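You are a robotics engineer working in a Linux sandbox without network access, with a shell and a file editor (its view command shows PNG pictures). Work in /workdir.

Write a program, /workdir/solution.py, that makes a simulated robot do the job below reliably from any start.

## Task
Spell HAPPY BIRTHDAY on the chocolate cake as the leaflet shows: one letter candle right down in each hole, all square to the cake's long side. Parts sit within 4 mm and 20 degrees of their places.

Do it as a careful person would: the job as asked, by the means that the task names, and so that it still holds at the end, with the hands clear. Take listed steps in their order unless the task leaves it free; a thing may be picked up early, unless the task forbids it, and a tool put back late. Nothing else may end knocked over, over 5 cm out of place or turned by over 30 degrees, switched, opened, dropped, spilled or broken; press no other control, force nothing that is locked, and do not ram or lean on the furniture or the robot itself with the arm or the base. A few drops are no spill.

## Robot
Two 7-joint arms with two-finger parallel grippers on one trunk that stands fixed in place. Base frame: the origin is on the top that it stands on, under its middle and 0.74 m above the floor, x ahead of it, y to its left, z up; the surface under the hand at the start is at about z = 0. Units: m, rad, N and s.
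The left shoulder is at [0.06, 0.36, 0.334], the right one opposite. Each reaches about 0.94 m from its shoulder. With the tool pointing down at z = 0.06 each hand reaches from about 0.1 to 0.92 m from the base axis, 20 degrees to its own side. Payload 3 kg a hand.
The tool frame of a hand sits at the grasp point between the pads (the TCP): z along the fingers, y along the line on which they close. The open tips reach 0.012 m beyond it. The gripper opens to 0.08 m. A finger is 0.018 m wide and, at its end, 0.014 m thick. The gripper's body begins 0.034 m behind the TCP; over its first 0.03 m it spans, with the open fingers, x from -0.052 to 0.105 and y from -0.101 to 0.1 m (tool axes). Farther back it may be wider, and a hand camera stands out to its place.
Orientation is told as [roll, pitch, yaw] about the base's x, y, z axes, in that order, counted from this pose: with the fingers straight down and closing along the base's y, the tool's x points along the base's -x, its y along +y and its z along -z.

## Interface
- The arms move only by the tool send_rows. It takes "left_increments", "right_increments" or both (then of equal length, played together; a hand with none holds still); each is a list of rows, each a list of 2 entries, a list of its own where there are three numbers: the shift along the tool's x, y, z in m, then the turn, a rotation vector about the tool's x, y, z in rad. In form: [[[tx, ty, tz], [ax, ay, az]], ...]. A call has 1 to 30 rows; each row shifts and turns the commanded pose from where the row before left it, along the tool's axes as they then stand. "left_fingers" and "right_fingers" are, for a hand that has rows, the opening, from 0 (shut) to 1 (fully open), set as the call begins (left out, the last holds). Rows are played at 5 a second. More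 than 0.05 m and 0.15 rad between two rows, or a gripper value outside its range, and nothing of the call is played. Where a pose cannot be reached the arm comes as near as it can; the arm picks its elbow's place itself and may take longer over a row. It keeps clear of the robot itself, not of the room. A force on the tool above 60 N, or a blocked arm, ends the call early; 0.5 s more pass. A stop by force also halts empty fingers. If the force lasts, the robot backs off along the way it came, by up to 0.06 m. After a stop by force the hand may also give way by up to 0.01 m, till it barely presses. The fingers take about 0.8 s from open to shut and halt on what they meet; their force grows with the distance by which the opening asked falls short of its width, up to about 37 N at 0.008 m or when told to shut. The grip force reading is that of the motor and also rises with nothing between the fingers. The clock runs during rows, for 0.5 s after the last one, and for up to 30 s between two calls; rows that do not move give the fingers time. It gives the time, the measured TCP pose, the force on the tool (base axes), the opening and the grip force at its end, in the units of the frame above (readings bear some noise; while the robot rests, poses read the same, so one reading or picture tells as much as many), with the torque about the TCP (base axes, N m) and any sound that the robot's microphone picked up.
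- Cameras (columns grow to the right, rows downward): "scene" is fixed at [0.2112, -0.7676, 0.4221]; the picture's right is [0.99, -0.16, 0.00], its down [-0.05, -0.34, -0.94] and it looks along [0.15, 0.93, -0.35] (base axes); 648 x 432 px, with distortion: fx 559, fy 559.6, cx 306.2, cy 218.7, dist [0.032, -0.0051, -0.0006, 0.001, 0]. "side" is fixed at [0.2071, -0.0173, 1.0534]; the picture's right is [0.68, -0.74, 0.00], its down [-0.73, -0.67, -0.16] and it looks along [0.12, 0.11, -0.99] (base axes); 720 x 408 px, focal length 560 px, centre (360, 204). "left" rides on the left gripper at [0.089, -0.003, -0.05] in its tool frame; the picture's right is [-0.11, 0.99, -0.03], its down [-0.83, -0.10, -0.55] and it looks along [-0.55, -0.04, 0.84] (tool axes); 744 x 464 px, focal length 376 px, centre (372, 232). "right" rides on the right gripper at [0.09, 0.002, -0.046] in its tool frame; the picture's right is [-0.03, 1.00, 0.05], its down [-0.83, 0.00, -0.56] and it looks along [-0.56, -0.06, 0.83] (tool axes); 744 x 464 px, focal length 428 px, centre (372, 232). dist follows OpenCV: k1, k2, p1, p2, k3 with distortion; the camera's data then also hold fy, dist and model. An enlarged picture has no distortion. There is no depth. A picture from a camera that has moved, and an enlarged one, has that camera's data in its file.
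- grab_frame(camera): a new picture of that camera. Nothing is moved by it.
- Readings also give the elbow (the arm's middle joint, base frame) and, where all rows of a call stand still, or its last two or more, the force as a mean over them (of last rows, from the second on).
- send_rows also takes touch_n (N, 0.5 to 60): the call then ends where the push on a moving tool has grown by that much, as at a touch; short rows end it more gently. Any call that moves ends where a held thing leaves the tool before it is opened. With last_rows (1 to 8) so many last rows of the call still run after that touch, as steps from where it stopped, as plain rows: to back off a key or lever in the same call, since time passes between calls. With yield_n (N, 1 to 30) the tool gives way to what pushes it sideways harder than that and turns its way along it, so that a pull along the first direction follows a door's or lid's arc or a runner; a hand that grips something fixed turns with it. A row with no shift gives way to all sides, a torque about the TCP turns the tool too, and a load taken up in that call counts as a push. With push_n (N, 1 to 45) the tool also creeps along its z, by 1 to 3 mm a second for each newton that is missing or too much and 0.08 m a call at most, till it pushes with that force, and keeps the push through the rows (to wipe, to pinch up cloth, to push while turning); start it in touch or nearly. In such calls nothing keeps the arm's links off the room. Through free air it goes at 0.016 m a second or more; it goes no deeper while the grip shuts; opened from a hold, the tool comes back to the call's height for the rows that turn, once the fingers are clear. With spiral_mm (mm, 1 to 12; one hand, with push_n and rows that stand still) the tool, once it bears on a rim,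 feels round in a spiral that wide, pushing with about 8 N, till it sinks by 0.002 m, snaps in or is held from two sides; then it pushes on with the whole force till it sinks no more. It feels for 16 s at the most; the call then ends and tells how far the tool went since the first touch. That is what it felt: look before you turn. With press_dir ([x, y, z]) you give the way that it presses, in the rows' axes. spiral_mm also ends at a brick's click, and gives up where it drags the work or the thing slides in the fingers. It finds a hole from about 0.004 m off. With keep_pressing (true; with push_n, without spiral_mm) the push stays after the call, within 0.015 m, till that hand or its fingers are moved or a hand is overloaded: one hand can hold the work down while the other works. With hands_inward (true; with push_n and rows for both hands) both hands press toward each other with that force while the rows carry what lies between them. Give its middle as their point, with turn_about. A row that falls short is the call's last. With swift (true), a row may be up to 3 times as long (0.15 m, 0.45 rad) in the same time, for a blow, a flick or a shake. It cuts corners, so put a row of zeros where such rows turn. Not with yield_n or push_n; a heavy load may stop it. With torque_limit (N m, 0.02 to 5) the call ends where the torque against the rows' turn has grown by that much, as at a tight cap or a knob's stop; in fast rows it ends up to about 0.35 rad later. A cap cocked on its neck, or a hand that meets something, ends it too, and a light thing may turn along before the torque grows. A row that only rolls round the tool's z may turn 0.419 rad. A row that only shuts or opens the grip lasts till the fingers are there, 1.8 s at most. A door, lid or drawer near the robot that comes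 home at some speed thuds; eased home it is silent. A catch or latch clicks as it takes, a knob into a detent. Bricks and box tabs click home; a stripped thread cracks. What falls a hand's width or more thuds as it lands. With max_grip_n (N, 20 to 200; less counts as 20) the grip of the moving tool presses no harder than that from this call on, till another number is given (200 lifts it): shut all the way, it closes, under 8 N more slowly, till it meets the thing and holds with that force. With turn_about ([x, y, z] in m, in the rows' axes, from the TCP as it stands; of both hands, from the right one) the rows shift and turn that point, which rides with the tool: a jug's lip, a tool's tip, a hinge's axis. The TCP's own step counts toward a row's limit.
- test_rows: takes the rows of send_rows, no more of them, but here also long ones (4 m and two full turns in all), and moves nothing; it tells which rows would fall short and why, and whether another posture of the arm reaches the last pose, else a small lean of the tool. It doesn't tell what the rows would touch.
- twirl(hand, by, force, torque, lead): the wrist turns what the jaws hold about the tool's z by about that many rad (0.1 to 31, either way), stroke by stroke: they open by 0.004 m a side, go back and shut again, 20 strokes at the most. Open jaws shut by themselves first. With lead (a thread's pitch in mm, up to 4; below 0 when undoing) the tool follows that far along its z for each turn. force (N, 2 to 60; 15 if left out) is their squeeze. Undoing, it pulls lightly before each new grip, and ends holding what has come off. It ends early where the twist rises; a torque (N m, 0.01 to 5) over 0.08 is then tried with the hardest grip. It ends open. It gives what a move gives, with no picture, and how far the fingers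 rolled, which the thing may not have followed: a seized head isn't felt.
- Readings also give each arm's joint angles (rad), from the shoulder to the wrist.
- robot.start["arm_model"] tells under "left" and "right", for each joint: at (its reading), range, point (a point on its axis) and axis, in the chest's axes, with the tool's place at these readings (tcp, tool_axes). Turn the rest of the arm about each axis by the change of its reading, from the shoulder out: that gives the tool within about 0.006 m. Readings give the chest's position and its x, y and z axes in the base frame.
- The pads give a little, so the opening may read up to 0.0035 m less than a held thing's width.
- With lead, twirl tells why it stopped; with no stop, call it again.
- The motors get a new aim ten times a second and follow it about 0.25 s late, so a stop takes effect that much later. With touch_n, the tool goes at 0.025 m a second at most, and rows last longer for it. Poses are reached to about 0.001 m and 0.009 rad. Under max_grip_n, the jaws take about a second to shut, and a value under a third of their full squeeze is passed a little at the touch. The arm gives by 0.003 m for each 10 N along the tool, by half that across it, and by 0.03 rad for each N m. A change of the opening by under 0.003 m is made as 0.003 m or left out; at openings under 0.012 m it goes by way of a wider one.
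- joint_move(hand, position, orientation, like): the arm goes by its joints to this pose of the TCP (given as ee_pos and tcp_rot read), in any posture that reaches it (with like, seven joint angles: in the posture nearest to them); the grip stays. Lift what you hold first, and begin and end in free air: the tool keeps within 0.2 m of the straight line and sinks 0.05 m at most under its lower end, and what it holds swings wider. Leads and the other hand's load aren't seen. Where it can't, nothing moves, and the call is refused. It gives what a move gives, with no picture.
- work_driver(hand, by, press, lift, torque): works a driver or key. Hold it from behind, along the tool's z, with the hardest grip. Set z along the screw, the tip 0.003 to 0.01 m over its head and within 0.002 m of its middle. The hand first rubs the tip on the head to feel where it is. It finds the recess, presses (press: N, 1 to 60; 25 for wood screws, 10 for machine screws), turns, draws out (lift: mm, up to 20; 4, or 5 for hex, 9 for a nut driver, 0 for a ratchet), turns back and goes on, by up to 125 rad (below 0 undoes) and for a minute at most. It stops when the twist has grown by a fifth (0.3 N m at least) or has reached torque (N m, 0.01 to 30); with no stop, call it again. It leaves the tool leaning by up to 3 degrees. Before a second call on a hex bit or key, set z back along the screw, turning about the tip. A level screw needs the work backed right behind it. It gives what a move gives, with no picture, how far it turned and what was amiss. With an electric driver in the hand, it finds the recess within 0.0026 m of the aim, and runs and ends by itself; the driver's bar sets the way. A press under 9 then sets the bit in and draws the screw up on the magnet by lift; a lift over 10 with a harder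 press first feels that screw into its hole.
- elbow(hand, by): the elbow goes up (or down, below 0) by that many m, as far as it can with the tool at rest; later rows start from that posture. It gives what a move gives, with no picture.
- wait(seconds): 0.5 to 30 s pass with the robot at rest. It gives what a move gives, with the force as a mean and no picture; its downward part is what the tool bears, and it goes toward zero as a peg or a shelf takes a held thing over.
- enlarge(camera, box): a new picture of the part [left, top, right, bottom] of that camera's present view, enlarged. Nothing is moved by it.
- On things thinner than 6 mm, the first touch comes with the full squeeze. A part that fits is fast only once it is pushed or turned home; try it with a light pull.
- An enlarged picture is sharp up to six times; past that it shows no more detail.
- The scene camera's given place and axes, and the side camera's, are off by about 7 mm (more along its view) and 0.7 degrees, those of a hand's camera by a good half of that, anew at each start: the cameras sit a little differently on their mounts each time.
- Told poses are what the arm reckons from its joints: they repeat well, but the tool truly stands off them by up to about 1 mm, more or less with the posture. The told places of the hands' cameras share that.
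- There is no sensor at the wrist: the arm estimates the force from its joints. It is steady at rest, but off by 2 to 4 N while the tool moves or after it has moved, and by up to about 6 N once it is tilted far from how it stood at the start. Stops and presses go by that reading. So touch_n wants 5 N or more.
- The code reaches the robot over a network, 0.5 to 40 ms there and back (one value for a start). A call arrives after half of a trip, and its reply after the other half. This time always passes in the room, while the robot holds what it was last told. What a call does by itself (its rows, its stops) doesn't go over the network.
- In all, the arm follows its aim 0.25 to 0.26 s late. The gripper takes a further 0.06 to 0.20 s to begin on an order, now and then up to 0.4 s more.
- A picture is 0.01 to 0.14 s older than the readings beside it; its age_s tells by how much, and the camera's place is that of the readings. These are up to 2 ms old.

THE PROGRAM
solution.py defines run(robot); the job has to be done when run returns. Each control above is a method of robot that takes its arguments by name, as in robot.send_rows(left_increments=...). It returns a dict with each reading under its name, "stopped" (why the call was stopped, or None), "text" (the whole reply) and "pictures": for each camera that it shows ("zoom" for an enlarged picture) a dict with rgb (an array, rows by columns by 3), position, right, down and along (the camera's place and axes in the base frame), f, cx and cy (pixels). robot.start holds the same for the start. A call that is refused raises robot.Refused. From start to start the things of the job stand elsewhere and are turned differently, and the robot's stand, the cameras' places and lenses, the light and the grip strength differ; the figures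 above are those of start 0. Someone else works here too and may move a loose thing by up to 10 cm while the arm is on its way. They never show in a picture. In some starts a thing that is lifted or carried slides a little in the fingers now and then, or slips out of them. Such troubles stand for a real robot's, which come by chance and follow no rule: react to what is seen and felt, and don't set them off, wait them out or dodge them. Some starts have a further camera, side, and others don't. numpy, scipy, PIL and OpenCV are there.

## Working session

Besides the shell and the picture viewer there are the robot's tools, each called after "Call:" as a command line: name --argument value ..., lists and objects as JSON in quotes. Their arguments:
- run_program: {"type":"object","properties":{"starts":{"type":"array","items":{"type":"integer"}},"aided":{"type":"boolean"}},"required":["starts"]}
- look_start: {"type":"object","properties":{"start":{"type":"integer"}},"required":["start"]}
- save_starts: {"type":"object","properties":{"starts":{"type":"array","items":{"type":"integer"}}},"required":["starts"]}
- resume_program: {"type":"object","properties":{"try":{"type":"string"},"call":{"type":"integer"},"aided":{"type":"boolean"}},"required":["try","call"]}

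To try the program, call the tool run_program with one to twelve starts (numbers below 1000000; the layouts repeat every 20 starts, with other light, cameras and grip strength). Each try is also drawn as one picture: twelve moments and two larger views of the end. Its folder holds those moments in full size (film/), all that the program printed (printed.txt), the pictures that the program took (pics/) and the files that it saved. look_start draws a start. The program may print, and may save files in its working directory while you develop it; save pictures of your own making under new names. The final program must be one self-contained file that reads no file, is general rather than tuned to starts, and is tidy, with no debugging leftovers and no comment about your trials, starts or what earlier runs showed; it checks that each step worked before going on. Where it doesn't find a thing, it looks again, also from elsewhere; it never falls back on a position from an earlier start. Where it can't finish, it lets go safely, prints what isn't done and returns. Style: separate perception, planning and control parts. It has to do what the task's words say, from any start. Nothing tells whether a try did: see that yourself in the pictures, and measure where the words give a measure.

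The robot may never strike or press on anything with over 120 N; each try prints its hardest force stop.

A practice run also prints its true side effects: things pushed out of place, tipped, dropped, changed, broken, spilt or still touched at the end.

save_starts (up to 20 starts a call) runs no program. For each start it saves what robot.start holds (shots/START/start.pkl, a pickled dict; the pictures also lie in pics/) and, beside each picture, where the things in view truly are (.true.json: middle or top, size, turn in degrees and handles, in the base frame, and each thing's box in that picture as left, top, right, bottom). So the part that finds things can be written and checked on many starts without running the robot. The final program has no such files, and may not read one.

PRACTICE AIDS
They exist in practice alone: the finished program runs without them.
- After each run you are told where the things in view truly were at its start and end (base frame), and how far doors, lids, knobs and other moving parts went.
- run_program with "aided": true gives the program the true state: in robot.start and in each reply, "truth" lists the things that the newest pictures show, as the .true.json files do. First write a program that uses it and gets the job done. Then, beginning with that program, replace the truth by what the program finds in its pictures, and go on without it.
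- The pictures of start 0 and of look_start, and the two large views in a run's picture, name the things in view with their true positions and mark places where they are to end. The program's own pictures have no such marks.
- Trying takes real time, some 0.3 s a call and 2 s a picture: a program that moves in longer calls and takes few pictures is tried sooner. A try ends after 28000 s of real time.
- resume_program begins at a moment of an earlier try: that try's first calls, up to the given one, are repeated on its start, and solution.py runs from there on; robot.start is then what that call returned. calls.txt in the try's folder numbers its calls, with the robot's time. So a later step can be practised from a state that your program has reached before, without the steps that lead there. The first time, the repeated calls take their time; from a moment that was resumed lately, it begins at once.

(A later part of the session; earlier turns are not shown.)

```bash
cd /workdir && cat src/c1_pic.py src/c2_cake.py src/c3_candle.py src/c4_stand.py
```

```text
# ======================================================================================
# Perception: pictures
# ======================================================================================

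@dataclass
class Picture:
    rgb: np.ndarray
    camera: Pose
    f: float
    centre: np.ndarray
    hand: str = ""
    blinds: list = field(default_factory=list)      # boxes around the parts of the robot in view
    cast: tuple = (0.0, 0.0)                        # the shift of its colours

    def remounted(self, shift):
        return replace(self, camera=self.camera @ shift)

    def project(self, points):
        local = self.camera.local(points)
        return self.centre + self.f * local[..., :2] / np.maximum(local[..., 2:], 1e-4)

    def rays(self, pixels):
        flat = (np.asarray(pixels, float) - self.centre) / self.f
        return unit(np.concatenate([flat, np.ones_like(flat[..., :1])], -1) @ self.camera.R.T)

    def on_level(self, pixels, height):
        rays = self.rays(pixels)
        return self.camera.p + rays * (height - self.camera.p[2]) / np.minimum(rays[..., 2:], -1e-3)

    def pixel_size(self, point):
        return max(self.camera.local(point)[2], 0.01) / self.f

    def shows(self, points, border=2):
        pixels = self.project(points)
        inside = ((pixels > border) & (pixels < np.array(self.rgb.shape[1::-1]) - 1 - border)).all(axis=-1)
        return inside & ~hidden(self.camera.p, points, self.blinds)

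    def sees(self, points, covers):
        return self.shows(points) & ~hidden(self.camera.p, points, covers)

    def sample(self, image, points):
        """The image's values where a two-dimensional array of points appears."""
        return resample(image, self.project(points))


def resample(image, pixels):
    pixels = np.clip(pixels, -1e4, 1e4).astype(np.float32)
    return cv2.remap(image, pixels[..., 0], pixels[..., 1], cv2.INTER_LINEAR, borderMode=cv2.BORDER_REPLICATE)


def told_camera(shot):
    axes = np.c_[shot["right"], shot["down"], shot["along"]]
    return Pose(shot["position"], Rotation.from_matrix(axes).as_matrix())


def level_grid(centre, reach, step):
    """Points on a level square around the centre; columns run along x, rows along y."""
    ticks = np.arange(-round(reach / step), round(reach / step) + 1) * step
    return np.stack([*np.meshgrid(ticks, ticks), np.zeros((len(ticks), len(ticks)))], -1) + centre


def blurred(image, sigma):
    image = image.astype(np.float32)
    return cv2.GaussianBlur(image, (0, 0), sigma) if sigma > 0.3 else image


def peaks(score, least, spacing):
    """Local maxima as (row, column), the highest first."""
    top = cv2.dilate(score, np.ones((spacing, spacing), np.uint8))
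    found = np.argwhere((score >= top) & (score > least))
    return found[np.argsort(-score[tuple(found.T)])]


# ======================================================================================
# Perception: the cake, the cameras' mounts and the leaflet
# ======================================================================================

def find_marks(picture, centre, reach, profile, least):
    """Pixels of the middles of round marks, level with the centre, whose brightness by radius is profile."""
    size = picture.pixel_size(centre)
    step = np.clip(0.6 * size, 0.4 * MM, 0.8 * MM)
    grid = level_grid(centre, reach, step)
    top = picture.sample(blurred(picture.rgb[..., 1], 0.5 * step / size), grid)
    mark = np.interp(np.linalg.norm(level_grid(np.zeros(3), 7.6 * MM, step), axis=-1), *profile)
    score = cv2.matchTemplate(blurred(top, 1), blurred(mark, np.hypot(1, 0.7 * size / step)), cv2.TM_CCOEFF_NORMED)
    found = []
    for row, column in peaks(score[1:-1, 1:-1], least, 15)[:60] + 1:
        near = score[row - 1:row + 2, column - 1:column + 2]
        offset = [0.5 * (a - c) / min(a - 2 * b + c, -1e-6) for a, b, c in (near[1], near[:, 1])]
        point = grid[row + len(mark) // 2, column + len(mark) // 2] + step * np.clip([*offset, 0], -1, 1)
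        if picture.shows(point + RING_RIM).all():
            found.append(picture.project(point))
    return np.reshape(found, (-1, 2))


def find_rings(picture, centre, reach, scale):
    """Pixels of the middles of the rings round the cake's empty holes."""
    radii = np.repeat([RING_INNER, RING_OUTER], 2) * scale + np.tile([-0.2, 0.2], 2) * MM
    return find_marks(picture, centre, reach, (radii, [-0.25, 1, 1, 0]), 0.8)


def match_rings(picture, cake, numbers, centre, reach, tolerance):
    """Pixels of the rings that lie near one of these holes, and the numbers of their holes."""
    pixels = find_rings(picture, centre, reach, cake.scale)
    gaps = np.linalg.norm(picture.on_level(pixels, cake.pose.p[2])[:, None] - cake.holes[numbers], axis=2)
    near = gaps.min(1) < tolerance
    return pixels[near], np.array(numbers)[gaps.argmin(1)[near]]


def find_cake(picture, centre, scales, empty):
    """The cake that best explains the rings and the piped border in a picture, with a score up to 2."""
    step, reach = MM, 0.32
    rings = picture.on_level(find_rings(picture, centre, reach, np.mean(scales)), centre[2])
    if not len(rings):
        return 0.0, None
    grid = level_grid(centre, reach, step)
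    light = np.where(picture.shows(grid), np.log(blurred(picture.sample(picture.rgb[..., 1], grid), 1.5) + 8), np.nan)

    def flat(points):
        return points[..., 0] + 1j * points[..., 1]

    def light_at(places):
        cells = np.rint((places - flat(grid[0, 0])) / step)
        return light[cells.imag.astype(int).clip(0, len(grid) - 1), cells.real.astype(int).clip(0, len(grid) - 1)]

    holes, rings = flat(HOLES[empty]), flat(rings)
    headings = np.outer(scales, np.exp(1j * np.radians(np.arange(360)))).ravel()
    best = (0.0, None)
    for ring, hole in product(rings[:5], holes):
        origins = ring - headings * hole
        gaps = np.abs((origins[:, None] + headings[:, None] * holes)[..., None] - rings).min(2)
        score = np.exp(-0.5 * (gaps / (3 * MM)) ** 2).mean(1)
        border, inside = (light_at(origins[:, None] + headings[:, None] * flat(line)) for line in (BORDER, INSIDE_BORDER))
        score += np.nan_to_num(np.tanh((border - inside) / 0.5)).mean(1)
        k = score.argmax()
        if score[k] > best[0]:
            pose = Pose([origins[k].real, origins[k].imag, centre[2]], turn(Z * np.angle(headings[k])))
            best = (score[k], Cake(pose, abs(headings[k])))
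    return best


def adjust_cake(pictures, cake, empty, tolerance, calibrate):
    """Fits the cake to the rings. Calibrating also fits its height, its scale and a shift of each camera on its mount."""
    seen = [(picture, *match_rings(picture, cake, empty, cake.pose.p, 0.14, tolerance)) for picture in pictures]
    spread = np.r_[0.02, 0.02, 0.02, np.r_[0.02, 0.1, np.tile([0.005] * 3 + [0.01] * 3, 2)] * calibrate]

    def unpack(x):
        x = x * spread
        moved = Cake(cake.pose.nudged([x[0], x[1], x[3], 0, 0, x[2]]), cake.scale + x[4])
        return moved, {hand: Pose().nudged(twist) for hand, twist in zip(HANDS, x[5:].reshape(2, 6))}

    def errors(x):
        moved, shifts = unpack(x)
        gaps = np.concatenate([(picture.remounted(shifts[picture.hand]).project(moved.holes[numbers]) - pixels).ravel()
                               * picture.pixel_size(cake.pose.p) / (0.5 * MM) for picture, pixels, numbers in seen])
        return np.r_[gaps / (1 + (gaps / 4) ** 2) ** 0.25, x]

    return unpack(least_squares(errors, np.zeros(len(spread))).x)


def border_in_place(picture, cake, covers):
    """Whether the piped border runs where it should, along the long and the short sides, as far as they show."""
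    points = cake.pose((np.array([BORDER, INSIDE_BORDER]) + 2 * MM * Z) * cake.scale)
    seen = picture.sees(points, covers).all(0)
    border, inside = picture.sample(blurred(picture.rgb[..., 1], 2), points) + 8
    short = np.abs(BORDER[:, 0]) == BORDER[:, 0].max()
    return all((border > 1.25 * inside)[part].mean() > 0.5 for part in (seen & short, seen & ~short) if part.sum() > 3)


def registered(picture, points, pixels, target):
    """The picture with its camera set so that the points fall on the pixels, best of all near the target."""
    spread = 0.05 * MM + 0.003 * np.linalg.norm(points - target, axis=1, keepdims=True)

    def errors(twist):
        gaps = (picture.remounted(Pose().nudged(twist)).project(points) - pixels) * picture.pixel_size(target)
        return np.r_[(gaps / spread).ravel(), twist[:3] / MM, twist[3:] / 0.003]

    return picture.remounted(Pose().nudged(least_squares(errors, np.zeros(6), x_scale=MM).x))


def stereo_points(pictures):
    """Points in space from the features that pairs of pictures share."""
    sift, matcher = cv2.SIFT_create(2500, contrastThreshold=0.02), cv2.BFMatcher()
    features = []
    for picture in pictures:
        keys, descriptors = sift.detectAndCompute(cv2.cvtColor(picture.rgb, cv2.COLOR_RGB2GRAY), None)
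        if len(keys) > 10:
            features.append((picture.camera.p, picture.rays([key.pt for key in keys]), descriptors))
    points = [np.zeros((0, 3))]
    for (eye_a, rays_a, marks_a), (eye_b, rays_b, marks_b) in combinations(features, 2):
        pairs = [(m.queryIdx, m.trainIdx) for m, n in matcher.knnMatch(marks_a, marks_b, 2) if m.distance < 0.75 * n.distance]
        a, b = (rays[index] for rays, index in zip((rays_a, rays_b), np.reshape(pairs, (-1, 2)).astype(int).T))
        cosine, along_a, along_b = np.sum(a * b, 1), a @ (eye_b - eye_a), b @ (eye_a - eye_b)
        spread = np.maximum(1 - cosine ** 2, 1e-9)
        on_a = eye_a + a * ((along_a + cosine * along_b) / spread)[:, None]
        on_b = eye_b + b * ((along_b + cosine * along_a) / spread)[:, None]
        points.append(((on_a + on_b) / 2)[(np.linalg.norm(on_a - on_b, axis=1) < 5 * MM) & (spread > 0.02)])
    return np.vstack(points)


def find_leaflet(points, cake):
    """A box round the leaflet, a leaning sheet that stands on the table; None if it isn't among the points."""
    heights = points[:, 2] - cake.table_height
    points = points[(heights > 0.03) & (heights < 0.32) & (cake.box().distance(points) > 0.02)]
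    high = points[points[:, 2] > cake.pose.p[2] + 0.02]
    if len(high) < 30:
        return None
    triples = high[np.random.default_rng(0).integers(len(high), size=(300, 3))]
    normals = unit(np.cross(triples[:, 1] - triples[:, 0], triples[:, 2] - triples[:, 0]))
    near = np.abs(normals @ points.T - np.sum(normals * triples[:, 0], 1, keepdims=True)) < 4 * MM
    sheet = points[near[(near.sum(1) * (np.abs(np.abs(normals[:, 2]) - 0.55) < 0.3)).argmax()]]
    if len(sheet) < 60:
        return None
    normal = np.linalg.svd(sheet - sheet.mean(0), full_matrices=False)[2][2]
    normal *= np.sign(normal[2])
    across = unit(np.cross(Z, normal))
    upward = np.cross(normal, across)
    foot = sheet.mean(0) - upward * (sheet.mean(0)[2] - cake.table_height) / upward[2]
    frame = Pose(foot, np.c_[across, upward, normal])
    left, right = np.percentile(frame.local(sheet)[:, 0], [0.5, 99.5])
    width, length = LEAFLET_SIZE
    return Box.between(frame, [min(left, right - width), 0, -0.02], [max(right, left + width), length, 2 * MM])


# ======================================================================================
# Perception: the pose of a candle
# ======================================================================================

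def chroma(rgb):
    level = np.log(rgb + 8.0)
    return level[..., [0, 2]] - level[..., 1:2]


def colour_distance(tints, colour):
    """Distance from a colour, which may appear paler or deeper."""
    colour = np.asarray(colour, np.float32)
    depth = np.clip(tints @ colour / max(colour @ colour, 1e-6), 0.8, 1.35)
    return np.linalg.norm(tints - depth[..., None] * colour, axis=-1)


def colour_cast(rgb, backgrounds):
    """The shift of all colours in a picture, judged by the backgrounds that it shows."""
    tints = chroma(cv2.resize(rgb, None, fx=0.15, fy=0.15, interpolation=cv2.INTER_AREA)).reshape(-1, 2)
    offsets = (tints[:, None] - np.array(backgrounds)).reshape(-1, 2)
    cast = np.zeros(2)
    for radius in (0.18, 0.14, 0.1):
        near = offsets[np.linalg.norm(offsets - cast, axis=1) < radius]
        if len(near) > 0.05 * len(tints):
            cast = np.median(near, axis=0).clip(-0.14, 0.14)
    return cast


def likeness(tints, colour, rivals):
    """From 0 to 1: how much nearer the tints are to the colour than to any of its rivals."""
    other = np.min([colour_distance(tints, rival) for rival in rivals], axis=0)
    return 0.5 + 0.5 * np.tanh((np.minimum(other, 0.6) - colour_distance(tints, colour)) / 0.07)


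@dataclass
class Fit:
    pose: Pose
    support: float          # the share of the letter's outline that the pictures bear out
    spike_support: list     # the same for the spike's point, picture by picture


class CandleView:
    """One picture's evidence on one candle, redrawn as if the camera were aimed at it."""

    STEP = 0.5 * MM

    def __init__(self, picture, candle, backgrounds, covers, reach):
        self.picture, self.shape, self.colour, self.covers = picture, candle.shape, candle.colour, covers
        self.rivals = backgrounds + [colour for letter, colour in COLOURS.items()
                                     if letter != candle.letter and np.linalg.norm(colour - candle.colour) > 0.25]
        self.not_white = backgrounds + [colour for colour in COLOURS.values() if colour != GREY]
        self.eye = picture.camera.p
        self.grain = max(picture.pixel_size(candle.middle), 0.12 * MM)
        self.image = blurred(picture.rgb, 0.7 * self.grain / picture.pixel_size(candle.middle))
        distance = np.linalg.norm(candle.middle - self.eye)
        self.margin = int(reach / self.STEP) + 1
        half = self.margin + int(28 * MM / self.STEP)
        aimed = Pose(self.eye, swing(picture.camera.R[:, 2], candle.middle - self.eye) @ picture.camera.R)
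        self.closeup = Picture(np.zeros((2 * half + 1,) * 2), aimed, distance / self.STEP, np.array([half, half]))
        plane = self.eye + distance * self.closeup.rays(np.indices(self.closeup.rgb.shape)[::-1].transpose(1, 2, 0))
        vote = 2 * likeness(chroma(picture.sample(self.image, plane)) - picture.cast, self.colour, self.rivals) - 1
        self.vote = (vote * picture.sees(plane, covers)).astype(np.float32)

    def silhouette(self, pose):
        mask = np.zeros(self.vote.shape, np.uint8)
        for piece in np.rint(16 * self.closeup.project(pose(self.shape.pieces)).clip(-500, 1500)).astype(np.int32):
            cv2.fillConvexPoly(mask, cv2.convexHull(piece), 1, shift=4)
        return mask

    def agreement(self, pose, shifts):
        """How well the letter's silhouette matches the colours, for each shift of the pose."""
        inner = slice(self.margin, -self.margin)
        mask = self.silhouette(pose)[inner, inner]
        band = cv2.dilate(mask, np.ones((11, 11), np.uint8)) - mask
        stencil = mask / max(mask.sum(), 1) - band / max(band.sum(), 1)
        score = cv2.matchTemplate(self.vote, stencil.astype(np.float32) / 2, cv2.TM_CCORR)
        middle = pose(self.shape.middle)
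        offsets = self.closeup.project(middle + shifts) - self.closeup.project(middle) + self.margin
        columns, rows = np.rint(offsets).astype(int).clip(0, 2 * self.margin).T
        return score[rows, columns]

    def edges(self, pose, span, spike):
        """Outline points, their outward directions, how far out the picture's edge lies, and how clear it is."""
        eye = pose.local(self.eye)
        points, normals = self.shape.spike_edges(eye) if spike else self.shape.letter_edges(eye)
        points, normals = pose(points), normals @ pose.R.T
        beside = self.closeup.sample(self.silhouette(pose).astype(np.float32), (points + (not spike) * MM * normals)[None])[0]
        seen = (beside < 0.3) & self.picture.sees(points, self.covers)
        points, normals = points[seen], normals[seen]
        if not seen.any():
            return points, normals, np.zeros(0), np.zeros(0)
        step = self.grain / 2
        side = max(3, int(0.7 * MM / step))
        ticks = np.arange(-int(span / step) - side - 2, int(span / step) + side + 3) * step
        strips = self.picture.sample(self.image, points[:, None] + ticks[:, None] * normals[:, None])
        tints = chroma(strips) - self.picture.cast
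        like = likeness(tints, GREY, self.not_white) if spike else likeness(tints, self.colour, self.rivals)
        inside, outside = like[:, :-2 * side], like[:, 2 * side:]
        before, after = strips[:, side - 2:-side - 2], strips[:, side + 2:len(ticks) - side + 2]
        contrast = np.linalg.norm(before - after, axis=2) / (strips.mean(axis=(1, 2))[:, None] + 20)
        if spike:
            plausible = (0.4 + 0.6 * inside) * np.where((before - after).sum(2) > 0, 1, 0.3)
        else:
            plausible = inside * (1 - (0.5 if self.shape.letter == "D" else 0.9) * outside)
        ticks = ticks[side:-side]
        ridge = np.pad((contrast[:, 1:-1] >= contrast[:, :-2]) & (contrast[:, 1:-1] > contrast[:, 2:]), ((0, 0), (1, 1)))
        clarity = ridge * plausible * contrast / (contrast + 0.25)
        best = (clarity * np.exp(-0.5 * (ticks / span) ** 2)).argmax(1).clip(1, len(ticks) - 2)
        rows = np.arange(len(best))
        a, b, c = (contrast[rows, best + k] for k in (-1, 0, 1))
        offsets = ticks[best] + step * np.clip(0.5 * (a - c) / np.minimum(a - 2 * b + c, -1e-6), -1, 1)
        return points, normals, offsets, np.minimum(clarity[rows, best] / 0.2, 1)


def search_candle(views, poses, shifts):
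    """Each pose at its best shift, with its score."""
    found = []
    for pose in poses:
        score = np.mean([view.agreement(pose, shifts) for view in views], axis=0)
        found.append((score.max(), pose.shifted(shifts[score.argmax()])))
    return sorted(found, key=lambda entry: -entry[0])


def refine_candle(views, pose, expected, spread, spike_weight=0.0):
    """Fits the outline to the edges. Spread: how far it may lie from the expected pose, along and about its axes."""
    shape = views[0].shape
    parts = [(False, 1.0)] + [(True, spike_weight)] * (spike_weight > 0)
    for span in np.array([3, 2.5, 2, 1.5, 1.2, 1, 0.8, 0.8]) * MM:
        middle = pose(shape.middle)
        rows, offsets, weights, tolerances = [], [], [], []
        for view, (spike, weight) in product(views, parts):
            points, normals, offset, clarity = view.edges(pose, max(span, 2 * view.grain), spike)
            rows.append(np.c_[normals @ pose.R, np.cross(points - middle, normals) @ pose.R])
            offsets.append(offset)
            weights.append(weight * clarity / (0.6 * MM + view.grain) ** 2)
            tolerances.append(np.full(len(offset), max(span / 4, 0.6 * view.grain)))
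        rows, offsets, weights, tolerances = map(np.concatenate, (rows, offsets, weights, tolerances))
        pull = np.r_[(expected(shape.middle) - middle) @ pose.R, rotvec_of(pose.R.T @ expected.R)]
        stiffness = 1 / np.square(spread)
        step = np.zeros(6)
        for slack in (3, 2, 1, 1):
            trust = weights / (1 + ((offsets - rows @ step) / (slack * tolerances)) ** 2)
            step = np.linalg.solve(rows.T * trust @ rows + np.diag(stiffness), rows.T * trust @ offsets + stiffness * pull)
        R = pose.R @ turn(step[3:])
        pose = Pose(middle + pose.R @ step[:3] - R @ shape.middle, R)

    def borne_out(view, spike):
        points, _, offset, clarity = view.edges(pose, max(1.5 * MM, 3 * view.grain), spike)
        share = clarity * np.exp(-0.5 * (offset / max(0.35 * MM, 0.8 * view.grain)) ** 2)
        return share[pose.local(points)[:, 2] < 3 * POINT_LENGTH] if spike else share

    outline = np.concatenate([borne_out(view, False) for view in views])
    points = [borne_out(view, True) for view in views if spike_weight]
    return Fit(pose, outline.sum() / max(len(outline), 30), [share.sum() / max(len(share), 24) for share in points])


def shift_grid(reach, step):
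    return np.array(list(product(*[np.arange(-round(r / step), round(r / step) + 1) * step for r in reach])))


STANDING_SPREAD = (0.01, 0.01, 0.002, 0.04, 0.04, 0.5)


def locate_standing(candle, pictures, backgrounds, covers, reach=8 * MM):
    """Fits an upright candle of unknown heading; gives the fits for its two ways round, the better first."""
    views = [CandleView(picture, candle, backgrounds, covers, reach) for picture in pictures]
    poses = [Pose(candle.pose.p, turn(Z * np.radians(angle))) for angle in range(0, 360, 15)]
    found = search_candle(views, poses, shift_grid((reach, reach, 0), MM))
    best = found[0][1]
    reverse = next(pose for _, pose in found if pose.R[:, 0] @ best.R[:, 0] < -0.5)
    fits = [refine_candle(views, pose, pose, STANDING_SPREAD) for pose in (best, reverse)]
    return sorted(fits, key=lambda fit: -fit.support)




def relocate(candle, pictures, backgrounds, covers, reach, headings, spread):
    """Fits a candle that is within reach (along x, y, z) and these turns about the vertical of its pose."""
    views = [CandleView(picture, candle, backgrounds, covers, max(reach)) for picture in pictures]
    poses = [candle.turned(candle.pose.R[2] * np.radians(angle)) for angle in headings]
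    pose = search_candle(views, poses, shift_grid(reach, MM))[0][1]
    return refine_candle(views, pose, pose, spread)


def spike_evidence(picture, near):
    """A map of thin, pale things, and the picture's pixels per cell of it."""
    shrink = max(1.0, 0.5 * MM / picture.pixel_size(near))
    pale = cv2.resize(picture.rgb.min(axis=2), None, fx=1 / shrink, fy=1 / shrink, interpolation=cv2.INTER_AREA)
    pale = blurred(pale, 1)
    ground = cv2.morphologyEx(pale, cv2.MORPH_OPEN, cv2.getStructuringElement(cv2.MORPH_ELLIPSE, (13, 13)))
    return blurred(np.tanh((pale - ground) / (pale + 10) / 0.25), 1), shrink


def locate_held(candle, tool, pictures, backgrounds, covers, slide, pivot):
    """Fits a candle in the fingers. It may have slid along the pads, and pivoted on them, by this much."""
    shifts = shift_grid((slide, MM, slide), MM) @ tool.R.T
    heights = np.r_[-5, -3.5, -2, 2:13:2, 15:28:3] * MM
    weights = np.r_[[-1.2] * 3, [1] * 6, [0.6] * 5] / 9
    evidence = [spike_evidence(picture, candle.pose.p) for picture in pictures]
    found = []
    for angle in np.arange(-pivot, pivot + 0.01, 0.02):
        pose = tool @ Pose(R=turn(angle * Y)) @ tool.inv() @ candle.pose
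        points = shifts[:, None] + pose(heights[:, None] * Z)
        score = sum(resample(thin, (picture.project(points) + 0.5) / shrink - 0.5) @ weights
                    for picture, (thin, shrink) in zip(pictures, evidence)) - 5 * np.linalg.norm(shifts, axis=1)
        found.append((score.max(), pose.shifted(shifts[score.argmax()])))
    pose = max(found, key=lambda entry: entry[0])[1]
    closing = np.abs(tool.R[:, 1] @ pose.R) > 0.7
    spread = np.r_[np.where(closing, 0.002, 0.005), np.where(closing, 0.2, 0.03)]
    fits = [refine_candle([CandleView(picture, replace(candle, pose=start), backgrounds, covers, 4 * MM)
                           for picture in pictures], start, start, spread, spike_weight=2) for start in (pose, candle.pose)]
    return max(fits, key=lambda fit: fit.support + 2 * min(fit.spike_support))


# ======================================================================================
# Perception: the stands and the candles in them
# ======================================================================================

def tints_at(pictures, points, covers, sigma):
    """For each picture the tints at a two-dimensional array of points; NaN where it doesn't show them."""
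    tints = []
    for picture in pictures:
        image = blurred(picture.rgb, min(sigma / picture.pixel_size(points.mean(axis=(0, 1))), 8))
        seen = picture.sees(points, covers)
        tints.append(np.where(seen[..., None], chroma(picture.sample(image, points)) - picture.cast, np.nan))
    return np.array(tints)


def mean_seen(values):
    return np.nansum(values, axis=0) / np.maximum(np.isfinite(values).sum(axis=0), 1)


def typical_tint(tints):
    tints = tints.reshape(-1, 2)
    return np.median(tints[np.isfinite(tints[:, 0])], axis=0)


def chocolate_tint(pictures, cake):
    return typical_tint(tints_at(pictures, cake.pose(level_grid(np.zeros(3), 0.06, 4 * MM)), [], MM))


def find_stands(pictures, cake, covers):
    """Boxes round the wooden stands, and the tint of their wood."""
    step, height = 3 * MM, STAND_HEIGHT * cake.scale
    grid = level_grid(np.array([*WORK_CENTRE[:2], cake.table_height + height]), 0.63, step)[:, 100:-80]
    tints = tints_at(pictures, grid, covers, 2 * MM)
    along, aside = tints @ unit(WOOD), tints @ unit([-WOOD[1], WOOD[0]])
    wooden = np.where(np.isfinite(along), (along > 0.17) & (np.abs(aside) < 0.04 + 0.35 * along), np.nan)
    mask = cv2.morphologyEx((mean_seen(wooden) > 0.7).astype(np.uint8), cv2.MORPH_OPEN, np.ones((3, 3), np.uint8))
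    stands, tops = [], np.zeros_like(mask)
    for outline in cv2.findContours(mask, cv2.RETR_EXTERNAL, cv2.CHAIN_APPROX_NONE)[0]:
        middle, size, angle = cv2.minAreaRect(outline)
        if 0.01 < cv2.contourArea(outline) * step ** 2 < 0.12 and min(size) * step > 0.11:
            pose = Pose(grid[0, 0] + np.array([*middle, 0]) * step - height / 2 * Z, turn(Z * np.radians(angle)))
            stands.append(Box(pose, np.array([*np.add(size, 1) * step, height]) / 2))
            cv2.drawContours(tops, [outline], 0, 1, -1)
    return stands, typical_tint(tints[:, tops > 0]) if stands else np.array(WOOD)


def find_spots(pictures, stand, scale, wood, covers):
    """Where something stands out of the stand: (place of its tip, its colour) for the likeliest spots."""
    step = 1.5 * MM
    tip_height = stand.half[2] - STAND_DEPTH * scale
    rise = (SPIKE_LENGTH + LETTER_HEIGHT / 2) * scale * Z
    tips = stand.pose(level_grid(tip_height * Z, stand.half[:2].max(), step))
    tints = tints_at(pictures, tips + rise, covers, 0.7 * MM)
    seen = np.isfinite(tints[..., 0])
    within = (np.abs(stand.pose.local(tips))[..., :2] < stand.half[:2] - 8 * MM).all(axis=-1) & (seen.sum(0) > 1)
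    woodiness = np.clip(tints @ wood / (wood @ wood), 0, 1)
    colourful = np.tanh(np.linalg.norm(tints - woodiness[..., None] * wood, axis=-1) / 0.25) ** 2
    white = np.exp(-np.sum(tints ** 2, axis=-1) / (0.3 * wood @ wood))
    spots = []
    for layers, most in ((colourful, 9), (white, 4)):
        smooth = np.array([blurred(np.nan_to_num(layer), 3 * MM / step) for layer in layers])
        score = np.exp(mean_seen(np.where(seen, np.log(smooth + 0.01), np.nan))) * seen.any(0)
        for row, column in peaks((blurred(score, 2) - blurred(score, 10)) * within, 0.1, 21)[:most]:
            near = np.linalg.norm(tips - tips[row, column], axis=-1) < 9 * MM
            values, weights = tints[:, near][seen[:, near]], layers[:, near][seen[:, near]]
            spots.append((tips[row, column], typical_tint(values[weights > 0.6 * np.percentile(weights, 85)])))
    return spots


def read_spots(sightings, letters, colours, scale, backgrounds, covers):
    """Tells by colour and shape which of the letters stands at which spot. A sighting is (tip, colour, pictures)."""
    merit = np.zeros((len(sightings), len(letters)))
    candles = {}
    for row, (tip, colour, pictures) in enumerate(sightings):
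        mismatch = {letter: colour_distance(colour, colours[letter]) for letter in colours}
        for letter in set(letters) & set(sorted(mismatch, key=mismatch.get)[:3]):
            if mismatch[letter] < min(mismatch.values()) + 0.4:
                candle = Candle(Shape(letter, scale), Pose(tip), colour)
                fit, reverse = locate_standing(candle, pictures, backgrounds, covers)
                doubt = letter not in SYMMETRIC and fit.support < reverse.support + 0.04
                candles[row, letter] = None if doubt or fit.support < 0.4 else replace(candle, pose=fit.pose)
                merit[row, np.array(list(letters)) == letter] = max(fit.support - 0.5 * mismatch[letter], 0)
    chosen = [candles.get((row, letters[column])) for row, column in zip(*linear_sum_assignment(-merit))]
    return [candle for candle in chosen if candle]
```

```bash
cd /workdir && cat src/f_control.py src/g_job.py; echo ------; cat tmp/devtail.py
```

```text
# ======================================================================================
# Control
# ======================================================================================

class Rig:
    """The two arms: their readings and their moves."""

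    def __init__(self, robot):
        self.robot, self.reading = robot, robot.start
        chest = Pose(self.reading["chest position"])
        self.chain = {hand: Chain(robot.start["arm_model"][hand], chest) for hand in HANDS}
        self.aim = {hand: self.tool(hand) for hand in HANDS}        # the commanded poses, which rows add to

    def tool(self, hand):
        R = Rotation.from_euler("xyz", self.reading[hand + "_tcp_rot"]).as_matrix() @ TOOL_DOWN
        return Pose(self.reading[hand + "_ee_pos"], R)

    def joints(self, hand):
        return np.array(self.reading[hand + "_joint angles"])

    def width(self, hand):
        return self.reading[hand + "_width"]

    def order(self, control, hand, goal, arguments):
        """Gives an order that should bring the tool to the goal, and checks that it did."""
        try:
            self.reading = control(**arguments)
        except self.robot.Refused as refusal:
            raise Setback(f"the {hand} arm refused a move: {refusal}")
        miss = goal.inv() @ self.tool(hand)
        if self.reading["stopped"] or np.linalg.norm(miss.p) > 4 * MM or np.linalg.norm(rotvec_of(miss.R)) > 0.04:
            self.aim[hand] = self.tool(hand)
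            raise Setback(f"the {hand} arm fell short: {self.reading['stopped'] or 'out of reach'}")
        self.aim[hand] = goal

    def rows_to(self, hand, goal, speed):
        start = self.aim[hand]
        shift, rotation = goal.p - start.p, rotvec_of(start.R.T @ goal.R)
        count = int(np.clip(np.ceil(max(5 * np.linalg.norm(shift) / speed, np.linalg.norm(rotation) / 0.06)), 1, 30))
        return {hand + "_increments": [[((start.R @ turn(rotation * k / count)).T @ shift / count).tolist(),
                                        (rotation / count).tolist()] for k in range(count)]}

    def can_reach(self, hand, goal):
        return "every row is in reach" in self.robot.test_rows(**self.rows_to(hand, goal, 0.06))["text"]

    def line(self, hand, goal, speed=0.08, **options):
        self.order(self.robot.send_rows, hand, goal, {**self.rows_to(hand, goal, speed), **options})

    def fingers(self, hand, opening, **options):
        rest = {hand + "_increments": [[[0, 0, 0], [0, 0, 0]]] * 4, hand + "_fingers": opening / 0.08}
        self.order(self.robot.send_rows, hand, self.aim[hand], {**rest, **options})

    def hop(self, hand, posture):
        goal = self.chain[hand].pose(posture)
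        angles = Rotation.from_matrix(goal.R @ TOOL_DOWN).as_euler("xyz")
        self.order(self.robot.joint_move, hand, goal,
                   dict(hand=hand, position=goal.p.tolist(), orientation=angles.tolist(), like=posture.tolist()))

    def follow(self, hand, path):
        """Goes along a path of postures in short hops; gives up, with False, where the arm strays from it."""
        stages = []
        for a, b in zip(path, path[1:]):
            hops = int(np.abs((b - a) * [1, 1, 1, 1, 0.6, 0.8, 0.4]).max() / 0.7) + 1
            stages += list(np.linspace(a, b, hops + 1)[1:])
        for posture in stages:
            self.hop(hand, posture)
            if posture is not stages[-1] and np.abs(self.joints(hand) - posture).max() > 0.3:
                return False
        return True


class Eyes:
    """The two hand cameras."""

    def __init__(self, rig):
        self.rig = rig
        self.lens = {hand: rig.robot.start["pictures"][hand] for hand in HANDS}
        self.told_mount = {hand: rig.tool(hand).inv() @ told_camera(self.lens[hand]) for hand in HANDS}
        self.correction = {hand: Pose() for hand in HANDS}
        self.fixed_cameras = [Box(Pose(shot["position"]), np.full(3, 0.04))
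                              for name, shot in rig.robot.start["pictures"].items() if name not in HANDS]

    def mount(self, hand):
        return self.told_mount[hand] @ self.correction[hand]

    def preview(self, hand, tool, opening):
        """The geometry of the picture that the camera would take with the tool at this pose."""
        lens = self.lens[hand]
        return Picture(lens["rgb"], tool @ self.mount(hand), lens["f"], np.array([lens["cx"], lens["cy"]]) - 0.5, hand,
                       hand_boxes(tool, opening, self.mount(hand))[:-2])

    def look(self, hand, backgrounds=(), at=None):
        """A new picture, enlarged to just hold the given points."""
        rig, other = self.rig, OTHER[hand]
        whole = self.preview(hand, rig.tool(hand), rig.width(hand))
        size = np.array(whole.rgb.shape[1::-1])
        pixels = np.array([(0, 0), size]) if at is None else whole.project(at).clip(0, size)
        half = size * max((np.ptp(pixels, axis=0) / size).max(), 1 / 6) / 2
        if half[0] > 0.45 * size[0]:
            shot = rig.robot.grab_frame(camera=hand)["pictures"][hand]
        else:
            middle = np.clip((pixels.min(0) + pixels.max(0)) / 2, half, size - half)
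            shot = rig.robot.enlarge(camera=hand, box=np.r_[middle - half, middle + half].tolist())["pictures"]["zoom"]
        return Picture(shot["rgb"], told_camera(shot) @ self.correction[hand], shot["f"],
                       np.array([shot["cx"], shot["cy"]]) - 0.5, hand,
                       whole.blinds + hand_boxes(rig.tool(other), rig.width(other), self.mount(other)),
                       colour_cast(shot["rgb"], [GREY, *backgrounds]))


# ======================================================================================
# The job
# ======================================================================================

def around(points, reach):
    return (np.reshape(points, (-1, 1, 3)) + reach * np.vstack([np.eye(3), -np.eye(3)])).reshape(-1, 3)


class Job:
    ATTEMPTS = 3        # for each letter

    def __init__(self, robot):
        self.rig = Rig(robot)
        self.eyes = Eyes(self.rig)
        self.scene = Scene()
        self.planner = Planner(self.rig, self.eyes, self.scene)
        self.load = None
        self.calibrated = False
        self.surveys = 0

    # ----- getting about

    def travel(self, hand, posture):
        for _ in range(6):
            path = self.planner.route(hand, posture, self.load)
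            if path is None:
                break
            if self.rig.follow(hand, path):
                return
        raise Setback(f"the {hand} arm found no clear way")

    def rest(self, hand):
        if np.linalg.norm(self.rig.tool(hand).p - self.rig.chain[hand].pose(REST).p) > 0.01:
            self.travel(hand, REST)

    def go_alone(self, hand, posture):
        self.rest(OTHER[hand])
        self.travel(hand, posture)

    def rise(self, hand, height):
        """Straight up to this height, or as near to it as the arm can."""
        aim = self.rig.aim[hand]
        for share in (1, 0.7, 0.45, 0.25):
            goal = aim.shifted(share * (height - aim.p[2]) * Z)
            if height > aim.p[2] and self.rig.can_reach(hand, goal):
                return self.rig.line(hand, goal)

    def look(self, hand, at=None):
        return self.eyes.look(hand, self.scene.backgrounds if self.scene.stands else (), at)

    def look_around(self, views, at):
        pictures = []
        for hand, posture in views:
            self.go_alone(hand, posture)
            pictures.append(self.look(hand, at))
        return pictures

    # ----- taking stock

    def take_stock(self):
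        """Finds the cake, the leaflet, the stands and the candles that are still to be set."""
        scene, attempt = self.scene, self.surveys
        self.surveys += 1
        overviews = self.look_around([(hand, q) for hand in HANDS for q in self.planner.overviews(hand, attempt)], None)
        overviews = self.survey_cake(overviews, attempt)
        covers = [scene.leaflet, scene.cake.box()]
        scene.stands, wood = find_stands(overviews, scene.cake, covers)
        if not scene.placed:
            scene.wood, scene.chocolate = wood, chocolate_tint(overviews, scene.cake)
        self.survey_candles(covers, attempt)

    def fit_cake(self, pictures, tolerance):
        """Fits the cake, and at first the cameras' mounts too; gives the pictures with their cameras put right."""
        scene = self.scene
        scene.cake, shifts = adjust_cake(pictures, scene.cake, scene.empty_holes, tolerance, not self.calibrated)
        for hole, candle in scene.placed.items():
            candle.pose = scene.cake.seat(hole)
        for hand in HANDS:
            self.eyes.correction[hand] = self.eyes.correction[hand] @ shifts[hand]
        return [picture.remounted(shifts[picture.hand]) for picture in pictures]

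    def survey_cake(self, overviews, attempt):
        scene = self.scene
        centre, scales = WORK_CENTRE, np.arange(0.86, 1.13, 0.02)
        if self.calibrated:
            centre, scales = np.array([*WORK_CENTRE[:2], scene.cake.pose.p[2]]), [scene.cake.scale]
        score, cake = max((find_cake(picture, centre, scales, scene.empty_holes) for picture in overviews),
                          key=lambda entry: entry[0], default=(0, None))
        if score < 1.3:
            raise Setback("the cake was not found")
        scene.cake = cake
        overviews = self.fit_cake(overviews, 14 * MM)
        self.survey_leaflet(overviews)
        if not self.calibrated:
            stations = ((62, 0.26), (70, 0.32))
            views = [view for hand in HANDS[::-1] for view in self.planner.views_around([hand], cake.pose.p, 3, stations, attempt)]
            overviews = self.fit_cake(overviews + self.look_around(views, None), 10 * MM)[:len(overviews)]
            self.survey_leaflet(overviews)
            self.calibrated = True
        return overviews

    def survey_leaflet(self, overviews):
        leaflet = find_leaflet(stereo_points(overviews), self.scene.cake)
        if not leaflet:
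            raise Setback("the leaflet was not found")
        self.scene.leaflet = leaflet

    def survey_candles(self, covers, attempt):
        scene, scale, sightings = self.scene, self.scene.cake.scale, []
        for stand in scene.stands:
            middle = stand.pose.p + 0.03 * Z
            views = self.planner.views_around(HANDS, middle, 3, ((58, 0.3), (58, 0.4), (45, 0.5)), attempt)
            corners = middle + (np.array(list(product((-1, 1), repeat=3))) * stand.half) @ stand.pose.R.T
            pictures = self.look_around(views, corners)
            sightings += [(*spot, pictures) for spot in find_spots(pictures, stand, scale, scene.wood, covers)]
        letters = [GREETING[hole] for hole in scene.empty_holes]
        if self.load:
            letters.remove(self.load.candle.letter)
        scene.loose = read_spots(sightings, letters, scene.colours, scale, scene.backgrounds, covers)
        if len(scene.loose) == len(GREETING):
            scene.colours = {candle.letter: candle.colour for candle in scene.loose}

    # ----- handling a candle

    def fetch(self, hole):
        """Takes a candle for this hole out of its stand."""
        rig, scene = self.rig, self.scene
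        load, descent = self.planner.picking(hole)
        if not load:
            raise Setback(f"no {GREETING[hole]} was found within reach")
        hand, candle = load.hand, load.candle
        self.go_alone(hand, descent.posture)
        top = rig.aim[hand]
        if not rig.can_reach(hand, descent.bottom):
            raise Setback(f"the {hand} arm can't get down to the {candle.letter}")
        for height in (0.032, 0):
            picture = self.look(hand, around(candle.middle, 0.04))
            fit = relocate(candle, [picture], scene.backgrounds, scene.things(candle), (5 * MM, 5 * MM, 0), (0,),
                           (0.005, 0.005, 0.0003, 0.005, 0.005, 0.1))
            if fit.support < 0.4:
                raise Setback(f"the {candle.letter} is no longer where it was")
            candle.pose = fit.pose
            rig.line(hand, (straightened(candle) @ load.held.inv()).shifted(height * Z))
        rig.fingers(hand, 0, max_grip_n=GRIP_FORCE)
        if abs(rig.width(hand) - 2 * candle.shape.half_thickness) > 3 * MM:
            rig.fingers(hand, FACE_OPENING)
            raise Setback(f"the fingers didn't close on the {candle.letter}")
        self.load = load
        scene.loose.remove(candle)
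        rig.line(hand, rig.aim[hand].shifted(0.028 * Z), speed=0.025)
        rig.line(hand, top)

    def look_at_hole(self, hand, hole, also):
        """A picture of the hole and these points, with its camera set by the rings that it shows."""
        scene, cake = self.scene, self.scene.cake
        target = cake.holes[hole]
        picture = self.look(hand, np.vstack([around(target, 0.03), also]))
        covers = scene.things()
        if self.load:
            covers.append(self.carried().box(2 * MM))
        expected = [number for number in scene.empty_holes if np.linalg.norm(cake.holes[number] - target) < 0.07
                    and picture.sees(cake.holes[number] + 1.3 * RING_RIM, covers).all()]
        pixels, numbers = match_rings(picture, cake, scene.empty_holes, target, 0.08, 3.5 * MM)
        if len(numbers) < len(expected) / 2 or not border_in_place(picture, cake, covers):
            raise Setback("the cake is no longer where it was")
        return registered(picture, cake.holes[numbers], pixels, target)

    def carried(self):
        return replace(self.load.candle, pose=self.rig.tool(self.load.hand) @ self.load.held)

    def measure_load(self, hole):
        """Measures, with both cameras, how the candle sits in the fingers."""
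        load, tool, candle = self.load, self.rig.tool(self.load.hand), self.carried()
        for reach, slide, pivot in ((0.03, 6 * MM, 0.2), (0.06, 14 * MM, 1.0)):
            pictures = [self.look_at_hole(hand, hole, around([candle.pose.p, candle.middle], reach)) for hand in HANDS]
            fit = locate_held(candle, tool, pictures, self.scene.backgrounds, self.scene.things(), slide, pivot)
            if min(fit.spike_support) > 0.5:
                load.held = tool.inv() @ fit.pose
                return
        raise Setback(f"the spike of the {candle.letter} doesn't show clearly")

    def plant(self, hole):
        """Sets the carried candle in its hole."""
        rig, scene, load = self.rig, self.scene, self.load
        hand, ring = load.hand, scene.cake.holes[hole]
        descent, seat = self.planner.placing(load, hole, rig.joints(hand))
        if descent.posture is None:
            raise Setback(f"the {hand} arm can't reach the hole for the {load.candle.letter}")
        self.go_alone(hand, descent.posture)
        top = rig.aim[hand]
        watch = self.planner.watch_posture(load, descent.bottom, rig.joints(hand), ring)
        if watch is None:
            raise Setback("the free hand has no view of the spike")
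        self.travel(OTHER[hand], watch)
        self.look_at_hole(hand, hole, around(ring, 0.2))
        rig.line(hand, descent.bottom)
        self.measure_load(hole)
        self.insert(seat, ring[2] - seat.p[2])
        rig.line(hand, Pose([*rig.aim[hand].p[:2], top.p[2]], rig.aim[hand].R))
        candle = replace(load.candle, pose=seat)
        pictures = [self.look(camera, around(candle.middle, 0.045)) for camera in HANDS]
        if not self.is_seated(candle, hole, pictures):
            raise Setback(f"the {candle.letter} doesn't sit right")
        scene.placed[hole] = candle

    def insert(self, seat, depth):
        """Leads the spike into the hole and lets go just short of the bottom, so as not to press on it."""
        rig, hand, held = self.rig, self.load.hand, self.load.held
        rig.line(hand, seat.shifted((depth + 8 * MM) * Z) @ held.inv(), speed=0.04)
        try:
            for height, speed in ((depth + 2.5 * MM, 0.015), (depth - 6 * MM, 0.006), (3 * MM, 0.015)):
                place = seat.p + height * Z - rig.tool(hand).R @ held.p
                rig.line(hand, Pose(place, rig.aim[hand].R), speed, touch_n=5.5)
        except Setback:
            if self.carried().pose.p[2] > seat.p[2] + depth / 2:
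                raise
        rig.fingers(hand, FACE_OPENING)
        self.load = None

    def is_seated(self, candle, hole, pictures):
        fit = relocate(candle, pictures, self.scene.backgrounds, self.scene.things(candle), (3 * MM, 3 * MM, 8 * MM),
                       range(-30, 31, 10), (0.003, 0.003, 0.01, 0.04, 0.04, 0.5))
        off = candle.pose.inv() @ fit.pose
        return fit.support > 0.4 and abs(off.p[2]) < 2.5 * MM and np.linalg.norm(rotvec_of(off.R)) < np.radians(12)

    # ----- the whole

    def get_clear(self):
        """After a setback: checks what the hands still hold, and raises them."""
        if self.load and self.rig.width(self.load.hand) < 2 * MM:
            self.load = None
        for hand in HANDS:
            if not (self.load and self.load.hand == hand):
                self.rig.fingers(hand, FACE_OPENING)
            self.rise(hand, 0.2 if self.scene.leaflet else 0.36)

    def set_letter(self, hole):
        self.planner.tried.clear()
        for attempt in range(self.ATTEMPTS):
            try:
                if attempt or not self.surveys:
                    self.get_clear()
                    self.take_stock()
                if not self.load:
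                    self.fetch(hole)
                self.plant(hole)
                return True
            except Setback as setback:
                print(f"Letter {hole + 1} ({GREETING[hole]}): {setback}")
        return False

    def run(self):
        for hole in range(len(GREETING)):
            if not self.set_letter(hole):
                break
        self.get_clear()
        for hand in HANDS:
            self.rest(hand)
        print("Not set:", [GREETING[hole] for hole in self.scene.empty_holes])


GRIP_FORCE = 20


def run(robot):
    Job(robot).run()
------


import time, pickle, traceback, functools
np.set_printoptions(suppress=True, linewidth=200, precision=3)
LOG=open('log.txt','w'); T0=time.time(); JOB=[None]; TRUTH={}; NCALL=[0]; NDUMP=[0]
def log(*a): print('%4d %5.0f %4.0f/%4.0f'%(NCALL[0],JOB[0].rig.reading['t'] if JOB[0] else 0,time.process_time(),time.time()-T0),*a,file=LOG,flush=True)
class Spy:
    def __init__(s,r): s._r=r; s.start=r.start; s.Refused=r.Refused
    def __getattr__(s,n):
        f=getattr(s._r,n)
        def g(**k):
            NCALL[0]+=1; r=f(**k); j=JOB[0]
            if r.get('truth'): TRUTH['now']=r['truth']
            snd=[l for l in r.get('text','').split('\n') if 'sound' in l or 'heard' in l]
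            if snd or r.get('stopped'): log('   !!',n,r.get('stopped'),snd)
            if n=='joint_move':
                dq=np.abs(np.subtract(r[k['hand']+'_joint angles'],k['like'])).max()
                if dq>0.3: log('   stray',k['hand'],np.array(k['like']),r[k['hand']+'_joint angles'])
            if j and j.load and n in('send_rows','joint_move'):
                h=j.load.hand
                if k.get('hand')==h or h+'_increments' in k:
                    T=Pose(r[h+'_ee_pos'],Rotation.from_euler('xyz',r[h+'_tcp_rot']).as_matrix()@TOOL_DOWN)
                    ts=[t for t in r.get('truth',[]) if t['name'][:8]=='letter '+j.load.candle.letter.lower() and np.linalg.norm(t['centre']-T.p)<0.05]
                    if VERBOSE or 'touch_n' in k: log('     ',n[:5],T.p,r[h+'_width'],r[h+'_ft_force'],[((T.local(t['centre'])*1000).round(1),t['tilt']) for t in ts])
            return r
        return g
def truth_err(c,pose):
    m=pose(Z*c.shape.length/2); ts=[t for t in TRUTH.get('now',[]) if t['name'][:8]=='letter '+c.letter.lower()]
    if not ts: return ''
    t=min(ts,key=lambda t:np.linalg.norm(t['centre']-m)); return f"true err {((m-t['centre'])*1000).round(1)} tilt {t['tilt']} yaw {t['yaw']}"
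def freeze(x):
    if isinstance(x,np.ndarray) and x.ndim==3 and x.dtype==np.uint8: return ('@jpg',cv2.imencode('.jpg',x,[cv2.IMWRITE_JPEG_QUALITY,97,cv2.IMWRITE_JPEG_SAMPLING_FACTOR,cv2.IMWRITE_JPEG_SAMPLING_FACTOR_444])[1])
    if isinstance(x,Shape): return ('@shape',x.letter,x.scale)
    if isinstance(x,(list,tuple)): return type(x)(freeze(v) for v in x)
    if isinstance(x,dict): return {k:freeze(v) for k,v in x.items()}
    if type(x).__name__ in('Pose','Box','Picture','Candle','Cake','Scene','Load','Fit','Descent','Socket'): return ('@obj',type(x).__name__,freeze(x.__dict__))
    return x
def dump(name,args):
    f=f'd{NCALL[0]:04d}_{name}.pkl'; pickle.dump(freeze(args),open(f,'wb')); return f
def wrap(owner,name,after):
    f=owner[name] if isinstance(owner,dict) else getattr(owner,name)
    @functools.wraps(f)
    def g(*a,**k):
        r=f(*a,**k); after(r,*a); return r
    if isinstance(owner,dict): owner[name]=g
    else: setattr(owner,name,g)
def fitlog(name):
    def after(r,c,*a):
        o=c.pose.inv()@r.pose
        log(' ',name,c.letter,'sup %.2f'%r.support,np.round(r.spike_support,2),'tip',(o.p*1000).round(1),'mid',((o(c.shape.middle)-c.shape.middle)*1000).round(1),'rot',np.degrees(rotvec_of(o.R)).round(1),truth_err(c,r.pose)); dump(name,(c,*a))
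    return after
G=globals()
wrap(G,'relocate',fitlog('relocate')); wrap(G,'locate_held',fitlog('locate_held'))
wrap(G,'find_cake',lambda r,*a:log('  find_cake %.2f'%r[0],r[1] and r[1].pose.p))
wrap(G,'adjust_cake',lambda r,*a:log('  cake',r[0].pose.p*1000,np.degrees(rotvec_of(r[0].pose.R))[2].round(1),round(r[0].scale,4),[(s.p*1000).round(1) for s in r[1].values()]))
wrap(G,'find_leaflet',lambda r,*a:log('  leaflet',r and (r.pose.p,r.half)))
wrap(G,'find_stands',lambda r,*a:(log('  stands',[(b.pose.p,b.half) for b in r[0]],r[1]),dump('find_stands',a)))
wrap(G,'read_spots',lambda r,*a:(log('  candles',len(r),'of',len(a[1]),' '.join(f'{c.letter}{(c.pose.p[:2]*1000).round()}' for c in r)),dump('read_spots',([(t,c,[id(p) for p in P]) for t,c,P in a[0]],{id(p):p for s in a[0] for p in s[2]},*a[1:],JOB[0].scene))))
wrap(Planner,'picking',lambda r,p,hole:log('PICK',hole,GREETING[hole],r[0] and (r[0].hand,r[0].candle.pose.p,'tilt',np.degrees(angle_between(r[0].held.R[:,2],-Z)).round(),round(r[1].cost,2),r[1].posture)))
wrap(Planner,'watch_posture',lambda r,p,load,hover,top,*a:log('  top',top,'watch',r,r is not None and (p.rig.chain[OTHER[load.hand]].pose(r)(p.eyes.mount(OTHER[load.hand]).p)-(hover@load.held).p)@p.scene.cake.pose.R))
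wrap(Planner,'views_around',lambda r,p,h,t,*a:log('  views',[(h,(p.rig.chain[h].pose(q)(p.eyes.mount(h).p)-t).round(2)) for h,q in r]))
_init=Setback.__init__
def _sb(s,*a): _init(s,*a); log('SETBACK',*a,[JOB[0].rig.joints(h) for h in HANDS]); dump('setback',(JOB[0].scene,JOB[0].load,JOB[0].eyes.correction,{k:v for k,v in JOB[0].rig.reading.items() if k!='pictures'},LAST[-2:]))
Setback.__init__=_sb
LAST=[]
wrap(Eyes,'look',lambda r,*a:(LAST.append(r),len(LAST)>2 and LAST.pop(0)))
VERBOSE=True
def run(robot):
    JOB[0]=Job(Spy(robot))
    try: JOB[0].run()
    except Exception: log(traceback.format_exc()); raise
    finally: dump('end',JOB[0].scene); log('END')
```

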